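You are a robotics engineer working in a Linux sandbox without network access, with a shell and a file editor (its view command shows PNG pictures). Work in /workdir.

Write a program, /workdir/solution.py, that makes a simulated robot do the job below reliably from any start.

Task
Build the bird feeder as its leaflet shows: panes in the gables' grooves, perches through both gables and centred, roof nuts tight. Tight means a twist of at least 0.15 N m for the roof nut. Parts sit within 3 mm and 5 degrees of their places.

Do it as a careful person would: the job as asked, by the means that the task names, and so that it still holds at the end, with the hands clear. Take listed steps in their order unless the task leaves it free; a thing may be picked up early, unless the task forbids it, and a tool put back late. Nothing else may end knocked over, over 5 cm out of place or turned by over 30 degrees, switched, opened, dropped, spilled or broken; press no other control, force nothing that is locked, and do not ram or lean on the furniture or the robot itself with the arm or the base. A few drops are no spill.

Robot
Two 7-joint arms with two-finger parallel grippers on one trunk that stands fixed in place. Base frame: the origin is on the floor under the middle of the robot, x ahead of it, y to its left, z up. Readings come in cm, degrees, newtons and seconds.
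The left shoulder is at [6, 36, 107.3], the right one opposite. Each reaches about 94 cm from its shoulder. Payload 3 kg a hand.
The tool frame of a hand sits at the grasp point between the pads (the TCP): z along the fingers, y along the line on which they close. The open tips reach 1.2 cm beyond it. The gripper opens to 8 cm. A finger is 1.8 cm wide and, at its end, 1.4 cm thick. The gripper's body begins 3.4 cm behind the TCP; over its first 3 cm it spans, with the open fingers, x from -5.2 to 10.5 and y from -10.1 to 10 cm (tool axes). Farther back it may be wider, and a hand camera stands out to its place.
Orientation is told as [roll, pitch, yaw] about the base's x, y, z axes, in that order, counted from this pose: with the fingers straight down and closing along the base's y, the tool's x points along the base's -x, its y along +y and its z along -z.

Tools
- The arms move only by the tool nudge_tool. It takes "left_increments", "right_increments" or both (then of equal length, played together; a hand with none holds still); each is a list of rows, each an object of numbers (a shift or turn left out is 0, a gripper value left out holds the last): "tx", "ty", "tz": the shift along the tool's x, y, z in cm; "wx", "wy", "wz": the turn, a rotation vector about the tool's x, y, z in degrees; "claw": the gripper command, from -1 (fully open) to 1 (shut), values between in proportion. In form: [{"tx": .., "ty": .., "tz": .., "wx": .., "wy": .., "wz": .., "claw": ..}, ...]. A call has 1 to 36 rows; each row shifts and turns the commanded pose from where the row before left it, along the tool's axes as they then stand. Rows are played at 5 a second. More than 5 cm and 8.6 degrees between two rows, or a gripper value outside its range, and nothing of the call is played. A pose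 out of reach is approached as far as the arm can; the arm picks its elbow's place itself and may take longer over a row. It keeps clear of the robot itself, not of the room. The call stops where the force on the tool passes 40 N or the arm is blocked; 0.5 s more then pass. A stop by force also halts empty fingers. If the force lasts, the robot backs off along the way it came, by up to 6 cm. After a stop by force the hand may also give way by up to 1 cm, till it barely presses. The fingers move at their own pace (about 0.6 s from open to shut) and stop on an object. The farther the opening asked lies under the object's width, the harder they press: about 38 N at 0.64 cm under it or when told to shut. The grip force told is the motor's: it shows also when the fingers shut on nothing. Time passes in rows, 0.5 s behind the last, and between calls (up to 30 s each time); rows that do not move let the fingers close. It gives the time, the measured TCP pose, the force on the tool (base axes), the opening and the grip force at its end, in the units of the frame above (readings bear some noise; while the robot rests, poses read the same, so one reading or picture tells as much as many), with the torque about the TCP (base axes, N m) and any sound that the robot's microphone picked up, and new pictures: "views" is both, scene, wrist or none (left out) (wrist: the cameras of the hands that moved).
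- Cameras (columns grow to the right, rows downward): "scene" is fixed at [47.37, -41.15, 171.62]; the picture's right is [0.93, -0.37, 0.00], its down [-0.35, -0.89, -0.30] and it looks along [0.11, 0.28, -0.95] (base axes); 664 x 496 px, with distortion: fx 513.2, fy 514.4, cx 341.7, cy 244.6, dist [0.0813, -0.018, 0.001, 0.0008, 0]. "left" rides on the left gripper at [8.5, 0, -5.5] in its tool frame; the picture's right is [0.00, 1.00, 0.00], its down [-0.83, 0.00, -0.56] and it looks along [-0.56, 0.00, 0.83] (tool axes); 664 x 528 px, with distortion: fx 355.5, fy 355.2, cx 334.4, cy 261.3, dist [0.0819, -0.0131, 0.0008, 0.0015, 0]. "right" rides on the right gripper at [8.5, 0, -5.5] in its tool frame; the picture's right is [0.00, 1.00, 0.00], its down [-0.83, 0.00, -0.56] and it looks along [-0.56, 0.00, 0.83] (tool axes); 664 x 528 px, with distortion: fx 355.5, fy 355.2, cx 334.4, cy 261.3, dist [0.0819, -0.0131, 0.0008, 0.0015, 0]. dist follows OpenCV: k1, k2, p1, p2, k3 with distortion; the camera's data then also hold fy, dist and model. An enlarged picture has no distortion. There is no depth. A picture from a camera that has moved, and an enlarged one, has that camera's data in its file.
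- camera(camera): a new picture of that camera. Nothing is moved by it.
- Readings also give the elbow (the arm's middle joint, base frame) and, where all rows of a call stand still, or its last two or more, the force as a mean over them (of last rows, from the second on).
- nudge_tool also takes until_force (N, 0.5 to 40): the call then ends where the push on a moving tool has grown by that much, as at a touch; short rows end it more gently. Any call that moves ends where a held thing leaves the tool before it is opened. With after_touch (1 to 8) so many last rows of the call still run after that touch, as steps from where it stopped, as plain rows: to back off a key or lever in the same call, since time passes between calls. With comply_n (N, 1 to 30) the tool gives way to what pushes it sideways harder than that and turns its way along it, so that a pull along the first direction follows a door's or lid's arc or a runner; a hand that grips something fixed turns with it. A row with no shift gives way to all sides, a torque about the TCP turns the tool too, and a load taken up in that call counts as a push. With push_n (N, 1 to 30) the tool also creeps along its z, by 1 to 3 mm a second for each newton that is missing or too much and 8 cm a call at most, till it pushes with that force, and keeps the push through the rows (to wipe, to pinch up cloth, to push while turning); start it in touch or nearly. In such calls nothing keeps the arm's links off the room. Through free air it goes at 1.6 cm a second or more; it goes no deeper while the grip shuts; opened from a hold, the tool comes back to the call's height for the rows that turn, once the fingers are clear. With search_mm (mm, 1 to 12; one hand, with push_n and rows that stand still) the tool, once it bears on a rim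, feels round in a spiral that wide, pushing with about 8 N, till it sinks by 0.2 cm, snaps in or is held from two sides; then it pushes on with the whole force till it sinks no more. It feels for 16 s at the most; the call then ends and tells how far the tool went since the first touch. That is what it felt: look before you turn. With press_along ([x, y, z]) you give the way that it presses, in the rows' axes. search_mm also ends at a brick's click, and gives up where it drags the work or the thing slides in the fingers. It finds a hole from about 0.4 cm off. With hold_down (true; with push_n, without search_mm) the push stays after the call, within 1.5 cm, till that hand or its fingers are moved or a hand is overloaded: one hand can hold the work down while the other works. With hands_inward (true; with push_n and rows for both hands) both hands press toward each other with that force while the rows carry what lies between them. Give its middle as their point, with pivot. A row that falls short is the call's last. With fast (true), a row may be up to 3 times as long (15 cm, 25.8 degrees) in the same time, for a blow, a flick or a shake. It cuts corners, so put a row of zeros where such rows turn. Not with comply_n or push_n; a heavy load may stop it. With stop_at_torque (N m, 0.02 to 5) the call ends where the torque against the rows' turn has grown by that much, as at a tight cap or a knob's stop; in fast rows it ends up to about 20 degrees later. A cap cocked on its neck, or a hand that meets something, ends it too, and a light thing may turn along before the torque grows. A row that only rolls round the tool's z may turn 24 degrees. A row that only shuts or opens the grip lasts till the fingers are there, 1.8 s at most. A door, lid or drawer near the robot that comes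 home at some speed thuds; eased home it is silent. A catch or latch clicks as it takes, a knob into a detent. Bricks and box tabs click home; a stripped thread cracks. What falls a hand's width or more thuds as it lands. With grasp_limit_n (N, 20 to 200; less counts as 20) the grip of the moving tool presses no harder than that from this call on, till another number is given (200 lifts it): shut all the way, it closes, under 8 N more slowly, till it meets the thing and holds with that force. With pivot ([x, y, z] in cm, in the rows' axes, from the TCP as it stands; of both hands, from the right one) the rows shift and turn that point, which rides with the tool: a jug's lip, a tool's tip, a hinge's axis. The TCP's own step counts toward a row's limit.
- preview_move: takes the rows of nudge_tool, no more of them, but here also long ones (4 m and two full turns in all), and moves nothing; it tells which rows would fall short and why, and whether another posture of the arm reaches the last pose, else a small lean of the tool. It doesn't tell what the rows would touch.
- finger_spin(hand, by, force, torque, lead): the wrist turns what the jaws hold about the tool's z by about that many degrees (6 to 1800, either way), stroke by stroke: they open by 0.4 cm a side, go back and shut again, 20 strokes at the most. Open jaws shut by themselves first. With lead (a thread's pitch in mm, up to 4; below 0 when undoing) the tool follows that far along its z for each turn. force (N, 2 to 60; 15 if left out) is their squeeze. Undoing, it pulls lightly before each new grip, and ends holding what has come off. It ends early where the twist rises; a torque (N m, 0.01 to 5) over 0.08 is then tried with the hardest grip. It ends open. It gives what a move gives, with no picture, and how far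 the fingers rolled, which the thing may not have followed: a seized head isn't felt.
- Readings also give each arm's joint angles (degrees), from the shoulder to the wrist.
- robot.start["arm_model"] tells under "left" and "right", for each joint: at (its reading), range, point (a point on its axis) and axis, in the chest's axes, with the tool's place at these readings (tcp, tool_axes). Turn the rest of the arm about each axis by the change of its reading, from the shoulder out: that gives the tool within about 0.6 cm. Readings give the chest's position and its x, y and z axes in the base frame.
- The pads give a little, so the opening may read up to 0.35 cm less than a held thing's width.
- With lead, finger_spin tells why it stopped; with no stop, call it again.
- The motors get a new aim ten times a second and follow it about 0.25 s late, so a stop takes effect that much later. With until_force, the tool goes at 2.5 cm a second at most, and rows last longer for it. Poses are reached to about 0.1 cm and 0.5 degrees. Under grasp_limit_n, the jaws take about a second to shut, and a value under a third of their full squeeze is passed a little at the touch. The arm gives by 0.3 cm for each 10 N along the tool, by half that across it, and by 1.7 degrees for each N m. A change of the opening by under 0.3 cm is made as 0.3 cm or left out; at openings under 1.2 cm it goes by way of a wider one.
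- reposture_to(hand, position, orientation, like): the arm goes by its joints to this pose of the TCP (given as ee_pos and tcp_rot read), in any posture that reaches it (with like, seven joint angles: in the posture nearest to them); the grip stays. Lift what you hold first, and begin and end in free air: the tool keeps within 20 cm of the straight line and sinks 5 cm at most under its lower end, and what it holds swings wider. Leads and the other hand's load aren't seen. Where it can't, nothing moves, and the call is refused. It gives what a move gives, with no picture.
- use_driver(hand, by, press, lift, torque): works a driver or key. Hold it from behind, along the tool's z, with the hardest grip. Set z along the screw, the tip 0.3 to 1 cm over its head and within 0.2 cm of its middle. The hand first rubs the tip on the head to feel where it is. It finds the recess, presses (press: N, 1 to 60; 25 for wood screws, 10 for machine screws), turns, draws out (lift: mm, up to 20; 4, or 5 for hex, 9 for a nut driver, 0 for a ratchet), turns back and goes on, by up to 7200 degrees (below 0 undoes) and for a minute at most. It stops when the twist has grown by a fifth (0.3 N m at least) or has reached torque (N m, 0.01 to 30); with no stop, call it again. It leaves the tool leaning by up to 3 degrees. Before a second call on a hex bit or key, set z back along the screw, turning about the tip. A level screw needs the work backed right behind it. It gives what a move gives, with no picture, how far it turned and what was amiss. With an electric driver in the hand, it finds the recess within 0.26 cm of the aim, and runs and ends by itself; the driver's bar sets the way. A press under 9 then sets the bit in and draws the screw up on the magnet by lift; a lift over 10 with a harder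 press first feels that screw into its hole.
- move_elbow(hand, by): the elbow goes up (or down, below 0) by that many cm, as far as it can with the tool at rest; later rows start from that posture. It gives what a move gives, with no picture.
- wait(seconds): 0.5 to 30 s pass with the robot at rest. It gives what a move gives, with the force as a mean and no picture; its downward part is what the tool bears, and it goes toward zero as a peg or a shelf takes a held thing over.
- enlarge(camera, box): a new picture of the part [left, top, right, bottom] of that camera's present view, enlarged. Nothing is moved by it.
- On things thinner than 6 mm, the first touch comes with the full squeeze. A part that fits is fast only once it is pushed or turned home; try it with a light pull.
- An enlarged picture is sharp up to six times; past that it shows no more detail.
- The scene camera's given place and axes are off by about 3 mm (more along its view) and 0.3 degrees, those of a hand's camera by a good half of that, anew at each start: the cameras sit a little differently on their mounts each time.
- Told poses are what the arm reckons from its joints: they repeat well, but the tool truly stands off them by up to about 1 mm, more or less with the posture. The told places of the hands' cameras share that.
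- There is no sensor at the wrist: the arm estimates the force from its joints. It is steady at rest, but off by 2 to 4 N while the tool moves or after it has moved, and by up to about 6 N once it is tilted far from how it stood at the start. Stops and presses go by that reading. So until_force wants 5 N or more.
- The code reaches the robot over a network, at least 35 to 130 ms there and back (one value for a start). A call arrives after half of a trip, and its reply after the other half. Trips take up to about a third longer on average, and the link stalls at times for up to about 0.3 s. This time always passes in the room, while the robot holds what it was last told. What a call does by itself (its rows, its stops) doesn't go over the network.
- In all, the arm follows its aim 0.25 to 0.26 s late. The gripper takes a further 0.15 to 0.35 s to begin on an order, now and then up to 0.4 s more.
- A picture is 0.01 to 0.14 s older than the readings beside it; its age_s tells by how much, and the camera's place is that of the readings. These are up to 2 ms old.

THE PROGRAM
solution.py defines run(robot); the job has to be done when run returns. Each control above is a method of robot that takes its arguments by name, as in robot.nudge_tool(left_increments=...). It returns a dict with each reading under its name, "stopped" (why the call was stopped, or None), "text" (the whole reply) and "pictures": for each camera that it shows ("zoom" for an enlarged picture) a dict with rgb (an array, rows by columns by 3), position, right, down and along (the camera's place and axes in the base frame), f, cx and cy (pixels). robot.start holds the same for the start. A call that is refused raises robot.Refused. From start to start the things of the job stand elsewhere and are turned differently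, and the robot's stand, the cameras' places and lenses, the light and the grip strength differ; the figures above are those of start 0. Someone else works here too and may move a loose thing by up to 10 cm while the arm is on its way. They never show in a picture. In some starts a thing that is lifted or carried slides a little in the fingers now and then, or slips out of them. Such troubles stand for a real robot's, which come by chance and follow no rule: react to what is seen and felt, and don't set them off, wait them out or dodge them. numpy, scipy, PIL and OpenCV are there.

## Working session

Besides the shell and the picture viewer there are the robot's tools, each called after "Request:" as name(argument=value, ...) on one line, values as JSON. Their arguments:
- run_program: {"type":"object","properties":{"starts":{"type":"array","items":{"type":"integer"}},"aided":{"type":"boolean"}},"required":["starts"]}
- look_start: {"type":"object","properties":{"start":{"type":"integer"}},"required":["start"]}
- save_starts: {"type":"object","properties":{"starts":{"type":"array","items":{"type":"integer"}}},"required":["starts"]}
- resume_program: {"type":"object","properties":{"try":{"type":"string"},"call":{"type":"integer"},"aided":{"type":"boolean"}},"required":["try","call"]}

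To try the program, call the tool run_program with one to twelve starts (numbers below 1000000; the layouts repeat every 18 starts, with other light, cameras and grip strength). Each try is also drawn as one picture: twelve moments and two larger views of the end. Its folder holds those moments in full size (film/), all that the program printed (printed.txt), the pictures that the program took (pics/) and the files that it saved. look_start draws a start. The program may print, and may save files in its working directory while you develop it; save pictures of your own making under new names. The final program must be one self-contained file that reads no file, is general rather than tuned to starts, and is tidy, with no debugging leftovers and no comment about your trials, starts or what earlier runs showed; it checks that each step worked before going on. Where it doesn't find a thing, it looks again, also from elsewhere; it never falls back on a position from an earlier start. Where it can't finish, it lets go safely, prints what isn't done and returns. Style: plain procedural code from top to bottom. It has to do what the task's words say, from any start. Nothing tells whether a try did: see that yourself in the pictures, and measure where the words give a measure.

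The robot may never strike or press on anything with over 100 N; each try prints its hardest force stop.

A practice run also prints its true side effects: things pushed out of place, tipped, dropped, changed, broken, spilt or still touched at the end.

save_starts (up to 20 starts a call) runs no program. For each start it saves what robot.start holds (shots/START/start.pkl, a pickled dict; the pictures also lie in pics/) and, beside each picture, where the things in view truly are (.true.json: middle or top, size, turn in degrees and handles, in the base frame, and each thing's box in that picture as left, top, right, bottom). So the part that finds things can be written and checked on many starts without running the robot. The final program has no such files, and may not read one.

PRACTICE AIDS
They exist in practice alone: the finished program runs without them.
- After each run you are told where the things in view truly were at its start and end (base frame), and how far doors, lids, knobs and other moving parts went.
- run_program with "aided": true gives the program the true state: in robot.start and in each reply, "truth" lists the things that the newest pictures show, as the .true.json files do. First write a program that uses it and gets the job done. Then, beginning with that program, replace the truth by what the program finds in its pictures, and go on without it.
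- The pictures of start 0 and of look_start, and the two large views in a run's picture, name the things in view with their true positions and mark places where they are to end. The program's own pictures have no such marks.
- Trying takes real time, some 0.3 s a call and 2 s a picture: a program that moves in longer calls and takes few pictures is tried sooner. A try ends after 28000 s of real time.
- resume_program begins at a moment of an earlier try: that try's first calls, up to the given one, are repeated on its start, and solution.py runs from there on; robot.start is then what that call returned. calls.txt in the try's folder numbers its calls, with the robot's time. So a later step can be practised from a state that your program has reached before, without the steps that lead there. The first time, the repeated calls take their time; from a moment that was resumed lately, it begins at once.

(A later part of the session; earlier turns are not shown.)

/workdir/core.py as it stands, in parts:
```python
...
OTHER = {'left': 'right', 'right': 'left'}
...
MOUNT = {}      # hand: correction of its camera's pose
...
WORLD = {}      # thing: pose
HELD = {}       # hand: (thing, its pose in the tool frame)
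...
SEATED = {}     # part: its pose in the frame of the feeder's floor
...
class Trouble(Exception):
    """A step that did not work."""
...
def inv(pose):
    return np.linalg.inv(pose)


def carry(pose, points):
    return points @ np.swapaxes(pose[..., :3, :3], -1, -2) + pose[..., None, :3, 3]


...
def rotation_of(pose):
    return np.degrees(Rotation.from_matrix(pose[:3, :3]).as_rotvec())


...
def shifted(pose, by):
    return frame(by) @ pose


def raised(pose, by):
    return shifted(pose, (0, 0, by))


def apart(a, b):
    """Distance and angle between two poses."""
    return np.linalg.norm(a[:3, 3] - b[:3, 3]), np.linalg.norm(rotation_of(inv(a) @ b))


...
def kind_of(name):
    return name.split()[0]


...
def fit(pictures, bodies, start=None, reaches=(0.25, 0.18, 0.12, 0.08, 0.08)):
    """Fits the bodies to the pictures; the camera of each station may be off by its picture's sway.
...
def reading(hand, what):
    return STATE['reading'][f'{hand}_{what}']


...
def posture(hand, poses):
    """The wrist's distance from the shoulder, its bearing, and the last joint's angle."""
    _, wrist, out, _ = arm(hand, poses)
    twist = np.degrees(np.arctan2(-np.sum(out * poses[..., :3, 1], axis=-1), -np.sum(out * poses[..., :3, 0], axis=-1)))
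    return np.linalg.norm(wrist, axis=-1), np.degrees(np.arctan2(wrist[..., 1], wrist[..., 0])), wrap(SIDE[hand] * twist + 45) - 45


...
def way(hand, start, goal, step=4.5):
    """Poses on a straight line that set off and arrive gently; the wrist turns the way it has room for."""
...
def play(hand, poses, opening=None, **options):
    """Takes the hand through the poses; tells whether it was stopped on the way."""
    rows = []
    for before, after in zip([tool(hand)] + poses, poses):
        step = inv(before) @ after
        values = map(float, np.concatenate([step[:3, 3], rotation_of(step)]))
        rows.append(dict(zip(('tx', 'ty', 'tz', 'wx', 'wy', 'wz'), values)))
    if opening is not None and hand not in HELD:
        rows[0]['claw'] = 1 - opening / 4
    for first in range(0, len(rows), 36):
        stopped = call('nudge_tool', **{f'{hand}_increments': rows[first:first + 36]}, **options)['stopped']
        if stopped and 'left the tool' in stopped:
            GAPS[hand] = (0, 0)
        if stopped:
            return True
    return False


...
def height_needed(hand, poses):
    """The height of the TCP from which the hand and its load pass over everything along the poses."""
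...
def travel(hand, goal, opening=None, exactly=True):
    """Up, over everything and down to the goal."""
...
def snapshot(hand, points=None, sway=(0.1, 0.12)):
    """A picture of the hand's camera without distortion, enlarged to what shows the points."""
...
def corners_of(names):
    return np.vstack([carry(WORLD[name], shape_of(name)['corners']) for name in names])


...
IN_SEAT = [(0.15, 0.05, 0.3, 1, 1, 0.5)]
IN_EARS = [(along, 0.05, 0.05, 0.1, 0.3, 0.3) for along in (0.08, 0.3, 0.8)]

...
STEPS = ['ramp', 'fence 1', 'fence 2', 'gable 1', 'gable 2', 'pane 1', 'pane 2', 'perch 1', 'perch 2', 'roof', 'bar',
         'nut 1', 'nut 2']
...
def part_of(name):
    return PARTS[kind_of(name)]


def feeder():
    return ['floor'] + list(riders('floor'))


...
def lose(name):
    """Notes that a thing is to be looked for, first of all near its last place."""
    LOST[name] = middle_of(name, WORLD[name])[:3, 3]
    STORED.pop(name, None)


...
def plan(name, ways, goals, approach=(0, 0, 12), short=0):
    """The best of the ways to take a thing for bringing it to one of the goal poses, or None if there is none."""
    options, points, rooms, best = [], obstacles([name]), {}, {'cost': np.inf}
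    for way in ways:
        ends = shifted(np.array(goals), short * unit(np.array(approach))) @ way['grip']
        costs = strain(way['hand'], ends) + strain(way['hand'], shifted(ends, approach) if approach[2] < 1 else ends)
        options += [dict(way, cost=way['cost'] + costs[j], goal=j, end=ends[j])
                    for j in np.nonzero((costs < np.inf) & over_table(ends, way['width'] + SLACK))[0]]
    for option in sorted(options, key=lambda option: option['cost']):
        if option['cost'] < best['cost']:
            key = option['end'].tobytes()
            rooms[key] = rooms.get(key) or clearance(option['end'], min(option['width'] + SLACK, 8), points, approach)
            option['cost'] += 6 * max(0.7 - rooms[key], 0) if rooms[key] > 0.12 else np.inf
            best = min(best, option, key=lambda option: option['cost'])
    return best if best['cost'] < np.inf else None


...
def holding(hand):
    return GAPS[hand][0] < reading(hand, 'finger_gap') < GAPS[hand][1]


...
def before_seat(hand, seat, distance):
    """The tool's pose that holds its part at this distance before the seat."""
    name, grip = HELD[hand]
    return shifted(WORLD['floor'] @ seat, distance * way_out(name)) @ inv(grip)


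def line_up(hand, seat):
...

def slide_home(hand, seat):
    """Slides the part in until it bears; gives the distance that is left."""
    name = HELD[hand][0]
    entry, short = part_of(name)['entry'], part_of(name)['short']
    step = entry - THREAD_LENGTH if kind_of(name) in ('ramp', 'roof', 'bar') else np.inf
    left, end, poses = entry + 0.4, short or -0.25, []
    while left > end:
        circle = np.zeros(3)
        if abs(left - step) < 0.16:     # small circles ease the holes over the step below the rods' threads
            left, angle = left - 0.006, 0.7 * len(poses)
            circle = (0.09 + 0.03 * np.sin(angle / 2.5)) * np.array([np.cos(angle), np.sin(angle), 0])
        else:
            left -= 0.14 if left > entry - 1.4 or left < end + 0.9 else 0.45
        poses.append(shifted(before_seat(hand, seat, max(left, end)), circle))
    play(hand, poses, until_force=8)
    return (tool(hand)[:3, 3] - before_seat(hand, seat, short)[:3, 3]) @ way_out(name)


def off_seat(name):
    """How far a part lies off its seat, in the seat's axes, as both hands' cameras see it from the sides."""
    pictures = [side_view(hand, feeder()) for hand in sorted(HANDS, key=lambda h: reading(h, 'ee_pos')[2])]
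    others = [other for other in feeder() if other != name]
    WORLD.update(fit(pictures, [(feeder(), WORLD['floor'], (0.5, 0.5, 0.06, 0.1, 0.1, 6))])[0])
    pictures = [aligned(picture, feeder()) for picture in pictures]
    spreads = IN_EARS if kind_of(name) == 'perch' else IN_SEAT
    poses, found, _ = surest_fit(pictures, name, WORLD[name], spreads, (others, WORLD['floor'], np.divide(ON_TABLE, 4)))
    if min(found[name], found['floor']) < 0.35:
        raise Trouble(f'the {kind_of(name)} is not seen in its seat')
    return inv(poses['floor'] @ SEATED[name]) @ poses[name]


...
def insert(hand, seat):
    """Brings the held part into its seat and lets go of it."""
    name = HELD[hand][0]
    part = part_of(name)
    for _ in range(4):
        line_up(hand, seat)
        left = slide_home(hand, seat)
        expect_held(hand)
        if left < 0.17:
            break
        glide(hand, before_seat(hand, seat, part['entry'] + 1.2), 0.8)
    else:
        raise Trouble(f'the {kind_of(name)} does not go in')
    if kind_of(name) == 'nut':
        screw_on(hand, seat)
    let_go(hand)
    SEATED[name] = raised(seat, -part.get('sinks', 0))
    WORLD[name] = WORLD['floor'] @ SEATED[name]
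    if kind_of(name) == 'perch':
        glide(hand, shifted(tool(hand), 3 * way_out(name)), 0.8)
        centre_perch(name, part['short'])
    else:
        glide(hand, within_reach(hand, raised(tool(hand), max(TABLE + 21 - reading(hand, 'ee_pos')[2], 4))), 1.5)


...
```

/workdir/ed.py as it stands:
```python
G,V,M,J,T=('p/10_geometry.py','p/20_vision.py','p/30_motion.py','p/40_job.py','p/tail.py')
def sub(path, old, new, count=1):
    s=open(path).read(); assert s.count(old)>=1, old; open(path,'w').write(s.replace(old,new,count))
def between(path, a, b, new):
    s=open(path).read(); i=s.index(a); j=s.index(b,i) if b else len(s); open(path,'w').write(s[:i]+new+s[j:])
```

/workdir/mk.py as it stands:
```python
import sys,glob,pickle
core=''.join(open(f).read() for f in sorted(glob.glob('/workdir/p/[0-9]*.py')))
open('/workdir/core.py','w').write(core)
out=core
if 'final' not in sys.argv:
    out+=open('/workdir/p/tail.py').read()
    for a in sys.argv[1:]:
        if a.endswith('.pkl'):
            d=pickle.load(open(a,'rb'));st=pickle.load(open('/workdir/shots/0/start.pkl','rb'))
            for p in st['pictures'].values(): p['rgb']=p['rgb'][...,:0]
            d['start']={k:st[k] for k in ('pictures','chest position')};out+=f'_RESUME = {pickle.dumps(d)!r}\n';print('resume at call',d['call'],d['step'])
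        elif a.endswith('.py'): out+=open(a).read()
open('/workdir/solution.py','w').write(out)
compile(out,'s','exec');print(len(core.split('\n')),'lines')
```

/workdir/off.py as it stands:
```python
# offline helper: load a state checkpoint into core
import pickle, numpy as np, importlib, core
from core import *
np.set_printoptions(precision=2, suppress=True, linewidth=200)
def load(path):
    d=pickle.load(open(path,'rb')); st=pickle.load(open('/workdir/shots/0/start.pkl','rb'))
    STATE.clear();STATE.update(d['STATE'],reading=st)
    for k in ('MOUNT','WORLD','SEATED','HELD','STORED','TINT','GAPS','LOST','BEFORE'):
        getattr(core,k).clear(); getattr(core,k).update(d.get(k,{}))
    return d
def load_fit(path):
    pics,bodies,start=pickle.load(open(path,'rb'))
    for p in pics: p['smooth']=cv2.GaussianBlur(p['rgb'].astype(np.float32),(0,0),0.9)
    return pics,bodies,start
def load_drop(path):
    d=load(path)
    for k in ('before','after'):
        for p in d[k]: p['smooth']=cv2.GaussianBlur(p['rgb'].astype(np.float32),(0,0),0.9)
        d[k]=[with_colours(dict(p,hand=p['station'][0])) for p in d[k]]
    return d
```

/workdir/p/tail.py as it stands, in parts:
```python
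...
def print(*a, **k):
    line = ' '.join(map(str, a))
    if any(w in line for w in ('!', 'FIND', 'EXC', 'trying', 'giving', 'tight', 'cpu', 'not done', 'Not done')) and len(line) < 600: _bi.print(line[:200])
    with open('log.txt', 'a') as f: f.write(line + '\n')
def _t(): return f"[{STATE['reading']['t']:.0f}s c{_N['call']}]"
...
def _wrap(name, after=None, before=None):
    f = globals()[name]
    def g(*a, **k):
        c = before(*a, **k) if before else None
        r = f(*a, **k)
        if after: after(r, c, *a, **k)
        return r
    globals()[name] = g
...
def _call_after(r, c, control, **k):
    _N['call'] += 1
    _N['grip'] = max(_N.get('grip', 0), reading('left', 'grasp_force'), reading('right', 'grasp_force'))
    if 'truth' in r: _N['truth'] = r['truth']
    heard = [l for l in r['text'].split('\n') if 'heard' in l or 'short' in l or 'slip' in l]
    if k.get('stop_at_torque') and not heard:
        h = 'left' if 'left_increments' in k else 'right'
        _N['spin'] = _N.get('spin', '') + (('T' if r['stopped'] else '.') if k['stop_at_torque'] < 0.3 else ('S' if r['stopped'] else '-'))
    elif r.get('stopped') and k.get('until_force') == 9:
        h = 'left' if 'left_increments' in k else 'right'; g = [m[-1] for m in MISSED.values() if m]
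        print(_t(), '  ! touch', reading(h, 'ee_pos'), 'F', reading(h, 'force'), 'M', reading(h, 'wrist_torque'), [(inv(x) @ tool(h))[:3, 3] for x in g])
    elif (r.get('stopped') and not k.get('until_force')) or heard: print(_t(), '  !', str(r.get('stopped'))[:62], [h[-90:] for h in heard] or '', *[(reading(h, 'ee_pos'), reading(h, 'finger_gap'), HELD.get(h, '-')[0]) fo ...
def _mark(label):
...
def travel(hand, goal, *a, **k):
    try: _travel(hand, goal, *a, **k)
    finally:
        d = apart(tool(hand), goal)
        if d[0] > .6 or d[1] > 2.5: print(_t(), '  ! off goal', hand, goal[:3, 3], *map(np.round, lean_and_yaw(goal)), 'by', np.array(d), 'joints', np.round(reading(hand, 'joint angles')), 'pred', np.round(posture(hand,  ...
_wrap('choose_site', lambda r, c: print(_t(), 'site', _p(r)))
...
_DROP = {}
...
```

```bash
cd /workdir && sed -n '360,372p' runs/040_start94/calls.txt | cut -c1-260; grep "seat gable\|seat pane\|gable.*slid" runs/040_start94/log.txt; grep -h -B1 "slid" runs/0[34]*/log.txt | grep -A1 "perch" | grep slid | cut -c1-140
```

```text
360 980.6 s nudge_tool
361 980.6 s enlarge
362 983.3 s nudge_tool
363 983.3 s enlarge
364 987.4 s nudge_tool
365 988.9 s nudge_tool
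366 990.5 s nudge_tool
367 998.3 s nudge_tool
368 1000.9 s nudge_tool
369 1002.0 s nudge_tool
370 1004.0 s nudge_tool
371 1007.1 s nudge_tool
372 1014.9 s nudge_tool
[734s c267]   seat gable 1 [ 0.04 -0.01  0.01] [-0.   -0.07  0.34]
[796s c292]   seat gable 2 [0.01 0.01 0.02] [-0.05  0.01 -0.13]
[862s c316]   seat pane 1 [ 0.04 -0.11  0.07] [-0.18  0.08 -0.12]
[929s c341]   seat pane 2 [ 0.02 -0.13  0.07] [-0.36  0.03 -0.06]
[811s c311]   slid: left -0.03 F [-2.3, 0.8, -0.8] off [2.57 0.04 0.1 ] q [ 47.  28.  -8. 127. -13.  35.  51.] pred 55
[916s c351]   slid: left 0.01 F [-1.1, 2.4, -0.9] off [ 2.61 -0.02  0.02] q [ 15.  20.  10. 145.  46.  13. -21.] pred -30
[832s c309]   slid: left -0.04 F [-0.1, 1.4, 1.1] off [ 2.56  0.04 -0.01] q [ 46.  27. -10. 130. -12.  33.  48.] pred 54
[940s c349]   slid: left -0.00 F [-0.1, 0.5, -0.2] off [ 2.6  -0.01  0.07] q [ 15.  19.   7. 146.  48.  14. -25.] pred -32
[752s c289]   slid: left 0.01 F [-1.5, -0.1, 1.5] off [ 2.61 -0.13 -0.08] q [  41.   33.    4.  117.  -18.   42. -122.] pred -124
[858s c327]   slid: left 0.04 F [-0.6, -0.4, 1.1] off [ 2.64 -0.    0.1 ] q [  40.   24.   -6.  140.   39.   14. -183.] pred -179
[845s c316]   slid: left 0.06 F [-1.6, 0.7, -1.6] off [2.67 0.04 0.18] q [ 31.  36.   2. 111. -21.  41.  50.] pred 48
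[947s c353]   slid: left 0.04 F [-1.0, 0.2, -3.1] off [ 2.64 -0.01  0.06] q [ 13.  28.   6. 129.  32.  21. -12.] pred -16
[1095s c419]   slid: left 0.08 F [-0.8, 0.6, 0.4] off [ 2.69  0.01 -0.13] q [ 49.  29. -10. 124.  -8.  37.  51.] pred 56
[1201s c456]   slid: left -0.01 F [-0.6, 0.6, -0.8] off [ 2.59 -0.06 -0.04] q [  9.  20.  17. 146.  42.  10. -13.] pred -29
[1295s c469]   slid: left 0.02 F [-0.8, 3.0, -1.1] off [ 2.62 -0.03  0.05] q [  45.   35.   -7.  114.  -11.   41. -132.] pred -128
[1462s c528]   slid: left -0.06 F [-1.4, 1.0, 1.2] off [ 2.53 -0.06  0.05] q [ 40.  26. -14. 134.  54.  22. -22.] pred -17
[883s c327]   slid: left 0.03 F [0.6, -0.7, -0.7] off [ 2.63  0.06 -0.05] q [  25.   27.   11.  128.  -28.   37. -120.] pred -126
[1051s c387]   slid: left 0.01 F [-0.3, -0.7, 0.3] off [ 2.61  0.09 -0.05] q [ 12.  19.  11. 146.  46.  14. -22.] pred -31
[1001s c368]   slid: left 0.10 F [-5.5, 2.2, 1.3] off [ 2.7  -0.09  0.09] q [ 18.  36.  20. 115. -34.  45.  62.] pred 51
```

View /workdir/runs/040_start94/fit055.jpg

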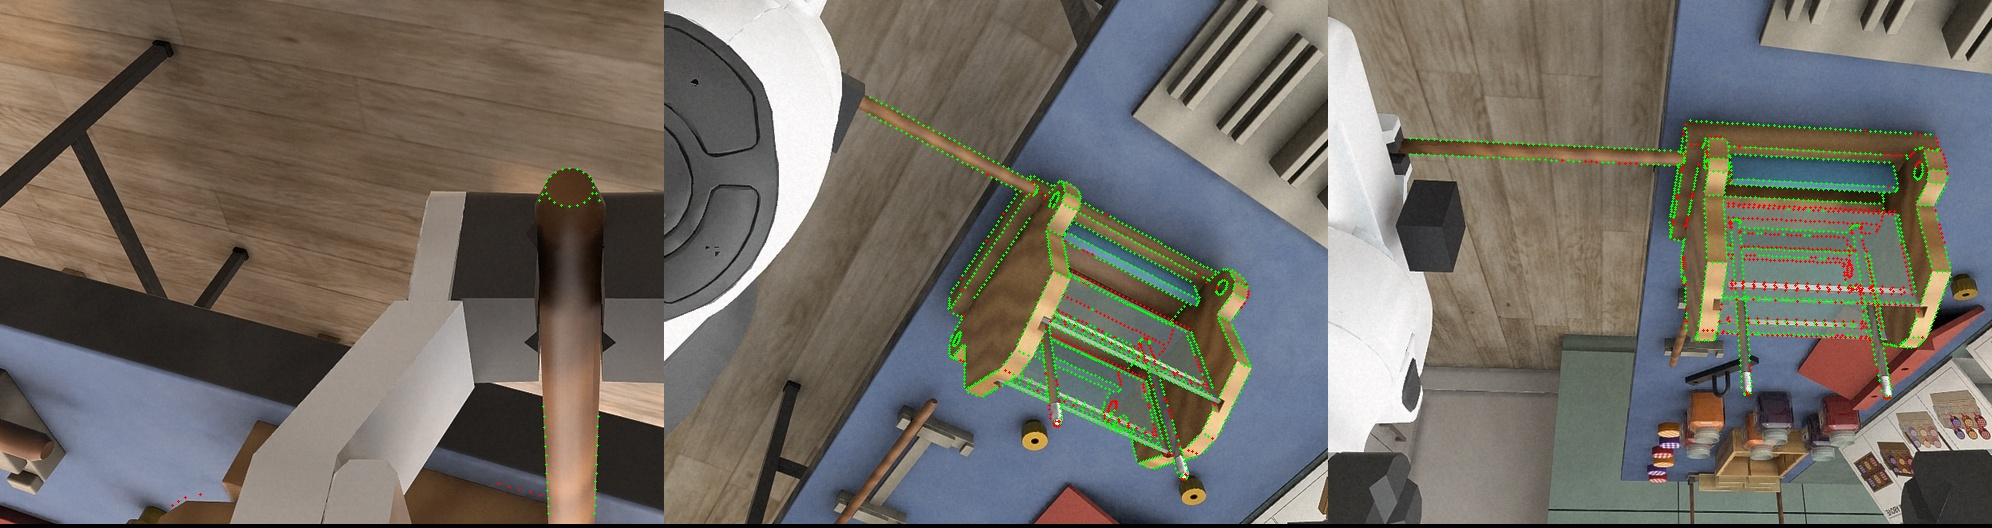

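```bash
cd /workdir && cat > t24.py <<'E'
from off import *
import glob,sys,re
for run,f in (('040_start94',55),):
    d=load(f'runs/{run}/state_perch1.pkl')
    pics,bodies,start=load_fit(f'runs/{run}/fit{f:03d}.pkl')
    name=bodies[0][0][0]
    raw=[]
    for p in pics:
        q=p['pose'].copy(); q[:3,3]=np.array(p['position'])+q[:3,:3]@MOUNT[p['hand']][:3,3]; print('aligned by',p['pose'][:3,3]-q[:3,3]); raw.append(dict(p,pose=q))
    for label,ps in (('aligned',pics),('raw',raw),('raw',raw),('sides',pics[1:]),('own+1',pics[:2]),('own+2',pics[::2])):
        poses,found,sw=fit(ps,bodies,start)
        ends=carry(inv(poses['floor'])@poses[name],np.array([(9.5,0,0),(-9.5,0,0)]))
        print(label,ends.ravel(),rotation_of(poses['floor']),poses['floor'][:3,3],round(found[name],2))
    # the near gable alone
    g=[n for n in SEATED if 'gable' in n and SEATED[n][0,3]<0][0]
    b=bodies+[([g],start[g],(0.05,0.05,0.05,0.5,0.5,0.5))];b[1]=([n for n in b[1][0] if n!=g],)+tuple(b[1][1:])
    poses,found,sw=fit(pics,b,start)
    print('hole',carry(inv(poses['floor'])@poses[g],np.array([(6.4,0,2.9),(-6.4,0,2.9)])),carry(inv(poses['floor'])@poses[name],np.array([(9.5,0,0),(-9.5,0,0)])).ravel())
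E
python t24.py; ls runs/040_start94/film; grep -n "" runs/040_start94/calls.txt | sed -n '366,369p' | cut -c1-300
```

```text
aligned by [-0.13 -0.07  0.  ]
aligned by [ 0.02 -0.2  -0.  ]
aligned by [-0.   -0.2   0.03]
aligned [-27.77   6.35   3.95  -8.77   6.33   3.75] [0.25 0.01 0.15] [ 63.05 -10.14  74.05] 0.92
raw [-27.75   6.38   4.    -8.75   6.34   3.75] [0.21 0.01 0.17] [ 63.11 -10.08  74.05] 0.92
raw [-27.75   6.38   4.01  -8.75   6.34   3.76] [0.2  0.01 0.17] [ 63.12 -10.09  74.03] 0.91
sides [-27.76   6.36   3.97  -8.76   6.34   3.76] [0.24 0.01 0.15] [ 63.06 -10.13  74.02] 0.88
own+1 [-27.77   6.33   3.87  -8.77   6.31   3.71] [0.19 0.   0.2 ] [ 63.13 -10.11  74.07] 0.94
own+2 [-27.72   6.23   3.87  -8.72   6.19   3.64] [0.17 0.01 0.12] [ 63.07 -10.04  74.07] 0.92
hole [[-6.78 -6.38  3.81]
 [-6.77  6.42  3.77]] [-27.73   6.42   3.96  -8.73   6.33   3.72]
00_0s.png
01_54s.png
02_93s.png
03_133s.png
04_185s.png
05_278s.png
06_380s.png
07_531s.png
08_664s.png
09_825s.png
10_1148s.png
11_1252s.png
366:366 990.5 s nudge_tool
367:367 998.3 s nudge_tool
368:368 1000.9 s nudge_tool
369:369 1002.0 s nudge_tool
```

```bash
cd /workdir && cat > e1.py <<'E'
from ed import *
sub(J,'''    play(hand, poses, until_force=8)
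    return (tool''','''    if kind_of(name) != 'perch':
        play(hand, poses, until_force=8)
    elif pushes_feeder(hand, poses):
        return np.inf
    return (tool''')
sub(J,'''def slide_home(hand, seat):''','''def pushes_feeder(hand, poses):
    """Goes through the poses a few at a time while the other hand watches; stops if the feeder gives way."""
    places = []
    for first in range(0, len(poses) + 10, 10):
        picture = snapshot(OTHER[hand], corners_of(feeder()), (0.02, 0.04))
        places.append(fit([picture], [(feeder(), WORLD['floor'], (1, 0.4, 0.1, 0.1, 0.1, 2.5))])[0]['floor'])
        if apart(places[0], places[-1])[0] > 0.45:
            return True
        if play(hand, poses[first:first + 10], until_force=8):
            break
    return False


def slide_home(hand, seat):''')
sub(M,"    if opening is not None and hand not in HELD:","    if opening is not None and hand not in HELD:")
open(T,'a').write('''
def _tip(hand):
    name, grip = HELD[hand]; ends = carry(inv(WORLD['floor']) @ WORLD[name], np.array([(9.5, 0, 0), (-9.5, 0, 0)])); ends = ends[np.argsort(-ends[:, 0])]
    return f"tip {ends[0, 0]:.2f} {ends[0, 1:] - (6.4 * np.sign(ends[0, 1]), 3.78)} tail {ends[1, 1:] - (6.4 * np.sign(ends[0, 1]), 3.78)} F {reading(hand, 'force')}"
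_wrap('play', lambda r, c, h, *a, **k: _sys._getframe(2).f_code.co_name in ('pushes_feeder', 'settle') and 'perch' in HELD.get(h, '-')[0] and print(_t(), '    ', _sys._getframe(2).f_code.co_name, _tip(h)))
_wrap('pushes_feeder', lambda r, c, *a: r and print(_t(), '! pushes feeder'))
''')
E
python e1.py; cat > xr.py <<'E'
_COUNT = 2
TRIES = 5
E
python mk.py runs/040_start94/state_perch1.pkl xr.py
```

```text
resume at call 341 perch 1
1941 lines
```

Request:
resume_program(try="040_start94", call=341)

```text
start 94: the program ran to its end; ended at 1233 s after 131 calls; force stops 0; side effects: none; picture: runs/041_start94/film.png
truly, at the start (base frame, cm): feeder floor middle [77.3, -13.2, 82.3], turned -140.0 degrees; gable middle [78.5, 7.2, 80.6], turned -4.0 degrees; seed fence middle [59.8, 8.4, 76.2], turned -94.0 degrees; window pane middle [68.5, 7.9, 78.1], turned -94.0 degrees; perch middle [57.6, -33.7, 75.6], turned -91.0 degrees; gable middle [84.5, 6.9, 80.6], turned -4.0 degrees; seed fence middle [64.0, 8.1, 76.2], turned -94.0 degrees; window pane middle [73.1, 7.6, 78.1], turned -94.0 degrees; perch middle [61.8, -33.9, 75.6], turned -91.0 degrees; seed ramp middle [67.7, -34.2, 75.0], turned -90.0 degrees; roof middle [80.9, -37.7, 76.6], turned -89.0 degrees; hanger bar middle [56.9, -13.4, 76.0], turned -88.0 degrees; roof nut middle [61.6, -7.7, 74.9], turned 1.0 degrees; roof nut middle [61.5, -14.9, 74.9], turned -47.0 degrees; dowel rest middle [59.7, -33.8, 74.8], turned -91.0 degrees; apricot jam jar middle [63.5, -58.0, 77.3], turned -86.0 degrees
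truly, at the end (base frame, cm): feeder floor middle [63.7, -10.1, 82.3], turned -2.0 degrees; gable middle [70.5, -10.5, 80.8], turned -2.0 degrees; seed fence middle [63.5, -14.8, 76.4], turned -3.0 degrees; window pane middle [63.9, -7.6, 81.9], turned -2.0 degrees; perch middle [63.4, -16.7, 77.7], turned 178.0 degrees; gable middle [56.9, -9.9, 80.8], turned 178.0 degrees; seed fence middle [63.9, -5.5, 76.4], turned -2.0 degrees; window pane middle [63.6, -12.8, 81.9], turned -2.0 degrees; perch middle [64.0, -3.8, 77.7], turned 178.0 degrees; seed ramp middle [63.7, -10.1, 77.0], turned -2.0 degrees; roof middle [80.9, -37.7, 76.6], turned -89.0 degrees; hanger bar middle [64.0, -47.9, 76.0], turned 50.0 degrees; roof nut middle [67.1, -23.9, 74.9], turned 168.0 degrees; roof nut middle [82.9, -22.8, 74.9], turned -173.0 degrees; apricot jam jar middle [63.5, -58.0, 77.3], turned -86.0 degrees; strawberry jam jar middle [63.5, -66.7, 77.3], turned -96.0 degrees
[992s c369] ! pushes feeder
Not done []
cpu 64 end [1233s c472]
```

```bash
cd /workdir; cut -c1-200 runs/041_start94/log.txt | grep -v "fit.* floor q.*sway [0-9./]*$" | head -70; grep "fit.* floor q.*sway [0-9./]*$" runs/041_start94/log.txt | head -12 | cut -c1-150
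```

```text
[929s c341] == perch 1
[939s c345]   elbow right [ 31.   5. -32. 101.   2.  87.  -2.] [  0.   4.  -0. 101.  -0.  87.  -0.]
[939s c346] take perch 1 right cost 1.2 grip [8.3  0.   0.82] lean/yaw [-0. -0. -0.] 88.0 stretch/q7 [ 48.1 -94.9]
[952s c349]   fit1 perch 1 q0.94 d[0.06 0.16 0.04] [ 0.02 -0.   -0.11] sway 0.01/0.01
[965s c356]   took perch 1 gap 0.78 37.4
[980s c363]   fit2 perch 1 q0.91 d[ 0.02 -0.   -0.2 ] [0.   0.58 0.02] | floor q0.80 d[-0.04  0.05  0.04] [0.19 0.01 0.11] sway 0.01/0.01 0.09/0.07 0.05/0.11
[985s c364]      settle tip -7.81 [-0.1  -0.04] tail [-0.03  0.01] F [-2.7, 3.0, 0.2]
[986s c365]      settle tip -7.84 [-0.02  0.02] tail [ 0.01 -0.04] F [-1.0, 1.3, 2.5]
[988s c366]      settle tip -7.81 [-0.01 -0.04] tail [0.02 0.04] F [-1.6, 2.2, 0.0]
[992s c368]      pushes_feeder tip -6.39 [0.03 0.1 ] tail [0.02 0.01] F [-3.2, 3.5, -1.8]
[992s c369] ! pushes feeder
[992s c369]   slid: left inf F [-3.2, 3.5, -1.8] off [15.89 -0.01  0.06] q [ 20.  25.  24. 135. -36.  36.  75.] pred 63
[1002s c376]   fit5 perch 1 q0.86 d[ 0.54 -0.    0.04] [-0.    1.67 -0.12] | floor q0.78 d[ 0.13 -0.12 -0.02] [ 0.06  0.04 -2.55] sway 0.01/0.01 0.34/0.08 0.19/0.11
[1002s c376]   fit6 perch 1 q0.86 d[ 0.56 -0.01  0.04] [ 0.11  1.63 -0.17] | floor q0.78 d[ 0.11 -0.12 -0.02] [ 0.06  0.05 -2.54] sway 0.00/0.00 0.36/0.08 0.18/0.11
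[1010s c377]      settle tip -8.58 [-0.1   0.09] tail [-0.03  0.  ] F [-0.7, 1.9, 1.1]
[1011s c378]      settle tip -8.65 [ 0.01 -0.12] tail [ 0.05 -0.01] F [-1.2, 2.3, 2.2]
[1013s c379]      settle tip -8.56 [ 0.02 -0.04] tail [-0.03 -0.03] F [-0.5, 3.0, 1.4]
[1018s c384]   fit7 perch 1 q0.83 d[ 0.   -0.03  0.02] [0.02 0.16 0.05] | floor q0.80 d[0.   0.02 0.  ] [ 0.03  0.03 -0.03] sway 0.01/0.01 0.09/0.04 0.05/0.04
[1018s c384]   fit8 perch 1 q0.83 d[ 0.01 -0.03  0.02] [0.47 0.18 0.03] | floor q0.80 d[-0.    0.01 -0.01] [ 0.03  0.03 -0.04] sway 0.00/0.00 0.08/0.04 0.04/0.04
[1025s c385]      settle tip -7.85 [-0.02  0.08] tail [-0.03  0.03] F [-0.2, 2.4, 0.0]
[1026s c386]      settle tip -7.75 [ 0.08 -0.1 ] tail [ 0.08 -0.02] F [-1.8, 1.4, -2.2]
[1028s c387]      settle tip -7.81 [-0.02  0.13] tail [-0.03 -0.02] F [-1.6, 1.6, -0.7]
[1031s c389]      pushes_feeder tip -6.38 [-0.01  0.04] tail [-0.02 -0.01] F [-2.3, 1.9, 0.8]
[1035s c391]      pushes_feeder tip -2.86 [ 0.   -0.15] tail [-0.   -0.06] F [-1.8, 1.1, 0.9]
[1038s c393]      pushes_feeder tip 1.71 [ 0.01 -0.01] tail [ 0.01 -0.03] F [-1.3, 1.9, -0.5]
[1042s c395]      pushes_feeder tip 6.12 [-0.06  0.03] tail [-0.07  0.01] F [-1.3, 1.6, 1.3]
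[1045s c397]      pushes_feeder tip 6.86 [ 0.09 -0.15] tail [ 0.06 -0.03] F [-0.2, 3.6, 0.2]
[1045s c398]      pushes_feeder tip 6.86 [ 0.09 -0.15] tail [ 0.06 -0.03] F [-0.2, 3.6, 0.2]
[1045s c398]   slid: left 0.03 F [-0.2, 3.6, 0.2] off [ 2.64 -0.1  -0.07] q [ 16.  37.  21. 113. -36.  45.  66.] pred 54
[1081s c412]   fit15 floor q0.75 d[0.41 0.15 0.01] [-0.22 -0.02 -0.13] sway 0.18/0.20 0.07/0.12
[1081s c412]   fit16 perch 1 q0.84 d[-0.02 -0.01 -0.03] [ 0.   -0.03  0.2 ] | floor q0.77 d[-0.04 -0.01  0.  ] [-0.01 -0.   -0.02] sway 0.15/0.13 0.09/0.06
[1081s c412]   fit17 perch 1 q0.84 d[-0.04 -0.01 -0.03] [ 0.   -0.03  0.19] | floor q0.77 d[-0.03 -0.01  0.  ] [-0.01 -0.   -0.02] sway 0.15/0.12 0.09/0.06
[1081s c412]   fit18 perch 1 q0.84 d[-0.04 -0.01 -0.03] [ 0.   -0.03  0.2 ] | floor q0.77 d[-0.03 -0.01  0.  ] [-0.01 -0.   -0.02] sway 0.15/0.12 0.09/0.06
[1081s c412]   seat perch 1 [-0.06 -0.03 -0.03] [-0.01 -0.02  0.22]
[1081s c412] == perch 2
[1101s c416]   elbow right [-42.   6.  44. 101.  -3.  87.   2.] [ -2.   4.   2. 101.  -0.  87.  -0.]
[1101s c417] take perch 2 right cost 1.2 grip [8.3  0.   0.82] lean/yaw [-0. -0. -0.] 88.0 stretch/q7 [ 44.  -95.3]
[1114s c420]   fit19 perch 2 q0.99 d[0.04 0.09 0.06] [ 0.05 -0.   -0.15] sway 0.02/0.02
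[1127s c427]   took perch 2 gap 0.75 37.0
[1139s c433]   fit20 perch 2 q0.94 d[-0.11  0.    0.43] [-0.    6.73 -0.15] | floor q0.81 d[ 0.05 -0.07  0.1 ] [ 0.11  0.03 -0.  ] sway 0.03/0.04 0.06/0.14 0.08/0.14
[1144s c434]      settle tip -8.63 [0.01 0.08] tail [0.02 0.03] F [-2.4, 0.5, -0.2]
[1145s c435]      settle tip -8.66 [-0.03 -0.13] tail [-0.   -0.04] F [-0.7, 0.5, -0.1]
[1147s c436]      settle tip -8.55 [-0.    0.11] tail [0.04 0.06] F [-3.0, 0.7, 0.2]
[1152s c441]   fit21 perch 2 q0.92 d[-0.06  0.01  0.  ] [-0.01  0.04  0.05] | floor q0.79 d[-0.01  0.07  0.04] [ 0.12  0.   -0.01] sway 0.01/0.03 0.07/0.13 0.09/0.11
[1157s c442]      settle tip -7.75 [ 0.06 -0.01] tail [-0.06 -0.04] F [-1.1, -0.8, -1.1]
[1158s c443]      settle tip -7.84 [-0.04 -0.1 ] tail [ 0.02 -0.03] F [-1.1, 2.0, -0.6]
[1160s c444]      settle tip -7.73 [0.09 0.02] tail [ 0.   -0.01] F [-0.6, -0.1, -0.1]
[1163s c446]      pushes_feeder tip -6.46 [-0.1   0.05] tail [-0.02  0.02] F [-1.8, 0.3, 0.0]
[1167s c448]      pushes_feeder tip -2.81 [0.08 0.01] tail [0.03 0.02] F [0.8, 0.1, -0.2]
[1171s c450]      pushes_feeder tip 1.69 [-0.09  0.03] tail [-0.01  0.03] F [-0.5, 2.0, 0.5]
[1174s c452]      pushes_feeder tip 6.26 [0.03 0.03] tail [-0.06  0.03] F [-1.4, 1.2, 1.1]
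[1177s c454]      pushes_feeder tip 6.85 [ 0.03 -0.03] tail [ 0.08 -0.03] F [-0.2, 1.9, -0.3]
[1177s c455]      pushes_feeder tip 6.85 [ 0.03 -0.03] tail [ 0.08 -0.03] F [-0.2, 1.9, -0.3]
[1177s c455]   slid: left 0.05 F [-0.2, 1.9, -0.3] off [ 2.65 -0.04 -0.04] q [ 18.  24.   9. 138.  49.   7. -19.] pred -43
[1219s c470]   fit28 floor q0.77 d[-0.09  0.18 -0.01] [-0.06 -0.01  0.49] sway 0.18/0.16 0.10/0.08
[1219s c470]   fit29 perch 2 q0.67 d[0.08 0.03 0.  ] [ 0.   -0.18 -0.01] | floor q0.78 d[ 0.02  0.05 -0.  ] [ 0.   -0.   -0.01] sway 0.05/0.13 0.17/0.09
[1219s c470]   fit30 perch 2 q0.67 d[0.13 0.02 0.  ] [ 0.   -0.17 -0.03] | floor q0.77 d[-0.02  0.05 -0.  ] [ 0.   -0.   -0.02] sway 0.02/0.13 0.16/0.10
[1219s c470]   fit31 perch 2 q0.68 d[0.13 0.02 0.  ] [ 0.   -0.16 -0.03] | floor q0.77 d[-0.03  0.05 -0.  ] [ 0.   -0.   -0.02] sway 0.02/0.13 0.16/0.11
[1219s c470]   seat perch 2 [0.1  0.07 0.01] [ 0.   -0.19 -0.  ]
Not done []
shares {'rack': [0.95, 0.93], 'rest': [0.78, 0.77], 'floor': [0.87, 0.88], 'roof': [0.99, 0.98], 'bar': [0.97, 0.99], 'nut': [0.96, 0.97, 0.95, 0.96]}
cpu 64 end [1233s c472]
[988s c367]   fit3 floor q0.73 d[-0.08  0.21 -0.05] [ 0.09 -0.02  0.06] sway 0.00/0.02
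[992s c369]   fit4 floor q0.73 d[0.61 0.12 0.  ] [ 0.05  0.01 -2.5 ] sway 0.00/0.01
[1028s c388]   fit9 floor q0.68 d[0.46 0.26 0.04] [ 0.01 -0.   -0.03] sway 0.01/0.00
[1031s c390]   fit10 floor q0.69 d[0.47 0.26 0.04] [ 0.02 -0.01 -0.03] sway 0.01/0.00
[1035s c392]   fit11 floor q0.70 d[0.46 0.25 0.03] [-0.03 -0.02 -0.06] sway 0.00/0.01
[1038s c394]   fit12 floor q0.67 d[0.45 0.27 0.06] [-0.06 -0.03 -0.15] sway 0.01/0.02
[1042s c396]   fit13 floor q0.58 d[0.36 0.4  0.15] [ 0.01 -0.01  0.27] sway 0.02/0.01
[1045s c398]   fit14 floor q0.56 d[0.36 0.37 0.13] [-0.01 -0.02  0.25] sway 0.01/0.01
[1160s c445]   fit22 floor q0.64 d[-0.11  0.27 -0.05] [0.01 0.05 0.04] sway 0.00/0.01
[1163s c447]   fit23 floor q0.67 d[-0.1   0.23 -0.07] [0.01 0.02 0.22] sway 0.00/0.01
[1167s c449]   fit24 floor q0.71 d[-0.1   0.22 -0.06] [-0.03 -0.    0.25] sway 0.00/0.00
[1171s c451]   fit25 floor q0.72 d[-0.1   0.22 -0.07] [-0.01  0.01  0.28] sway 0.00/0.01
```

```bash
cd /workdir && cat > e1.py <<'E'
from ed import *
sub(J,"for along in (0.08, 0.3, 0.8)]","for along in (0.08, 0.4, 1.5)]")
sub(J,'''    if min(found[name], found['floor']) < 0.35:
        raise Trouble(f'the {kind_of(name)} is not seen in its seat')
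''','''    if found['floor'] < 0.35:
        raise Trouble('the feeder is not where it was')
    if found[name] < 0.35:
        SEATED.pop(name)
        lose(name)
        raise Trouble(f'the {kind_of(name)} is not seen in its seat')
''')
sub(J,'''    part = part_of(name)
    for _ in range(4):
        line_up(hand, seat)''','''    part = part_of(name)
    if kind_of(name) == 'perch':        # it lines up beyond the table's edge, so it comes by way of the feeder's side
        beside = before_seat(hand, shifted(seat, (0, 0.7 * seat[1, 3], 0)), 3)
        travel(hand, raised(beside, max(height_needed(hand, [beside]) - beside[2, 3], 0)), exactly=False)
    for _ in range(4):
        line_up(hand, seat)''')
sub(J,'''        options += [dict(way, cost=way['cost'] + costs[j]''','''        if 'up' in way:
            costs += np.abs(posture(way['hand'], ends)[2] - posture(way['hand'], WORLD[name] @ way['take'])[2]) / 300
        options += [dict(way, cost=way['cost'] + costs[j]''')
s=open(T).read(); i=s.index("\ndef _tip(hand)"); s=s[:i]+"\n_wrap('pushes_feeder', lambda r, c, *a: r and print(_t(), '! pushes feeder'))\n"; 
s=s.replace("""        if d[0] > .6 or d[1] > 2.5: print(""","""        if (d[0] > .6 or d[1] > 2.5) and (hand not in HELD or holding(hand)): print(""")
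s=s.replace("""or heard: print(_t()""","""or heard and r.get('stopped'): print(_t()""")
s=s.replace("""    if any(w in line for w in ('!', 'FIND',""","""    if 'stopped on its way' not in line and any(w in line for w in ('!', 'FIND',""")
open(T,'w').write(s)
E
python e1.py; cat > xd.py <<'E'
_run2 = run
def run(robot):
    r = np.random.default_rng(int(robot.start['pictures']['left']['rgb'].sum()))
    for n in ['floor'] + STEPS:
        f = r.uniform(0.1, 0.8)
        if r.random() < {'perch': 0.7, 'bar': 0.6, 'roof': 0.5, 'pane': 0.4, 'gable': 0.3}.get(kind_of(n), 0.2): _DROP[n] = f
    _run2(robot)
TRIES = 8
E
python mk.py xd.py; cp -r p src/p_0730
```

```text
1950 lines
```

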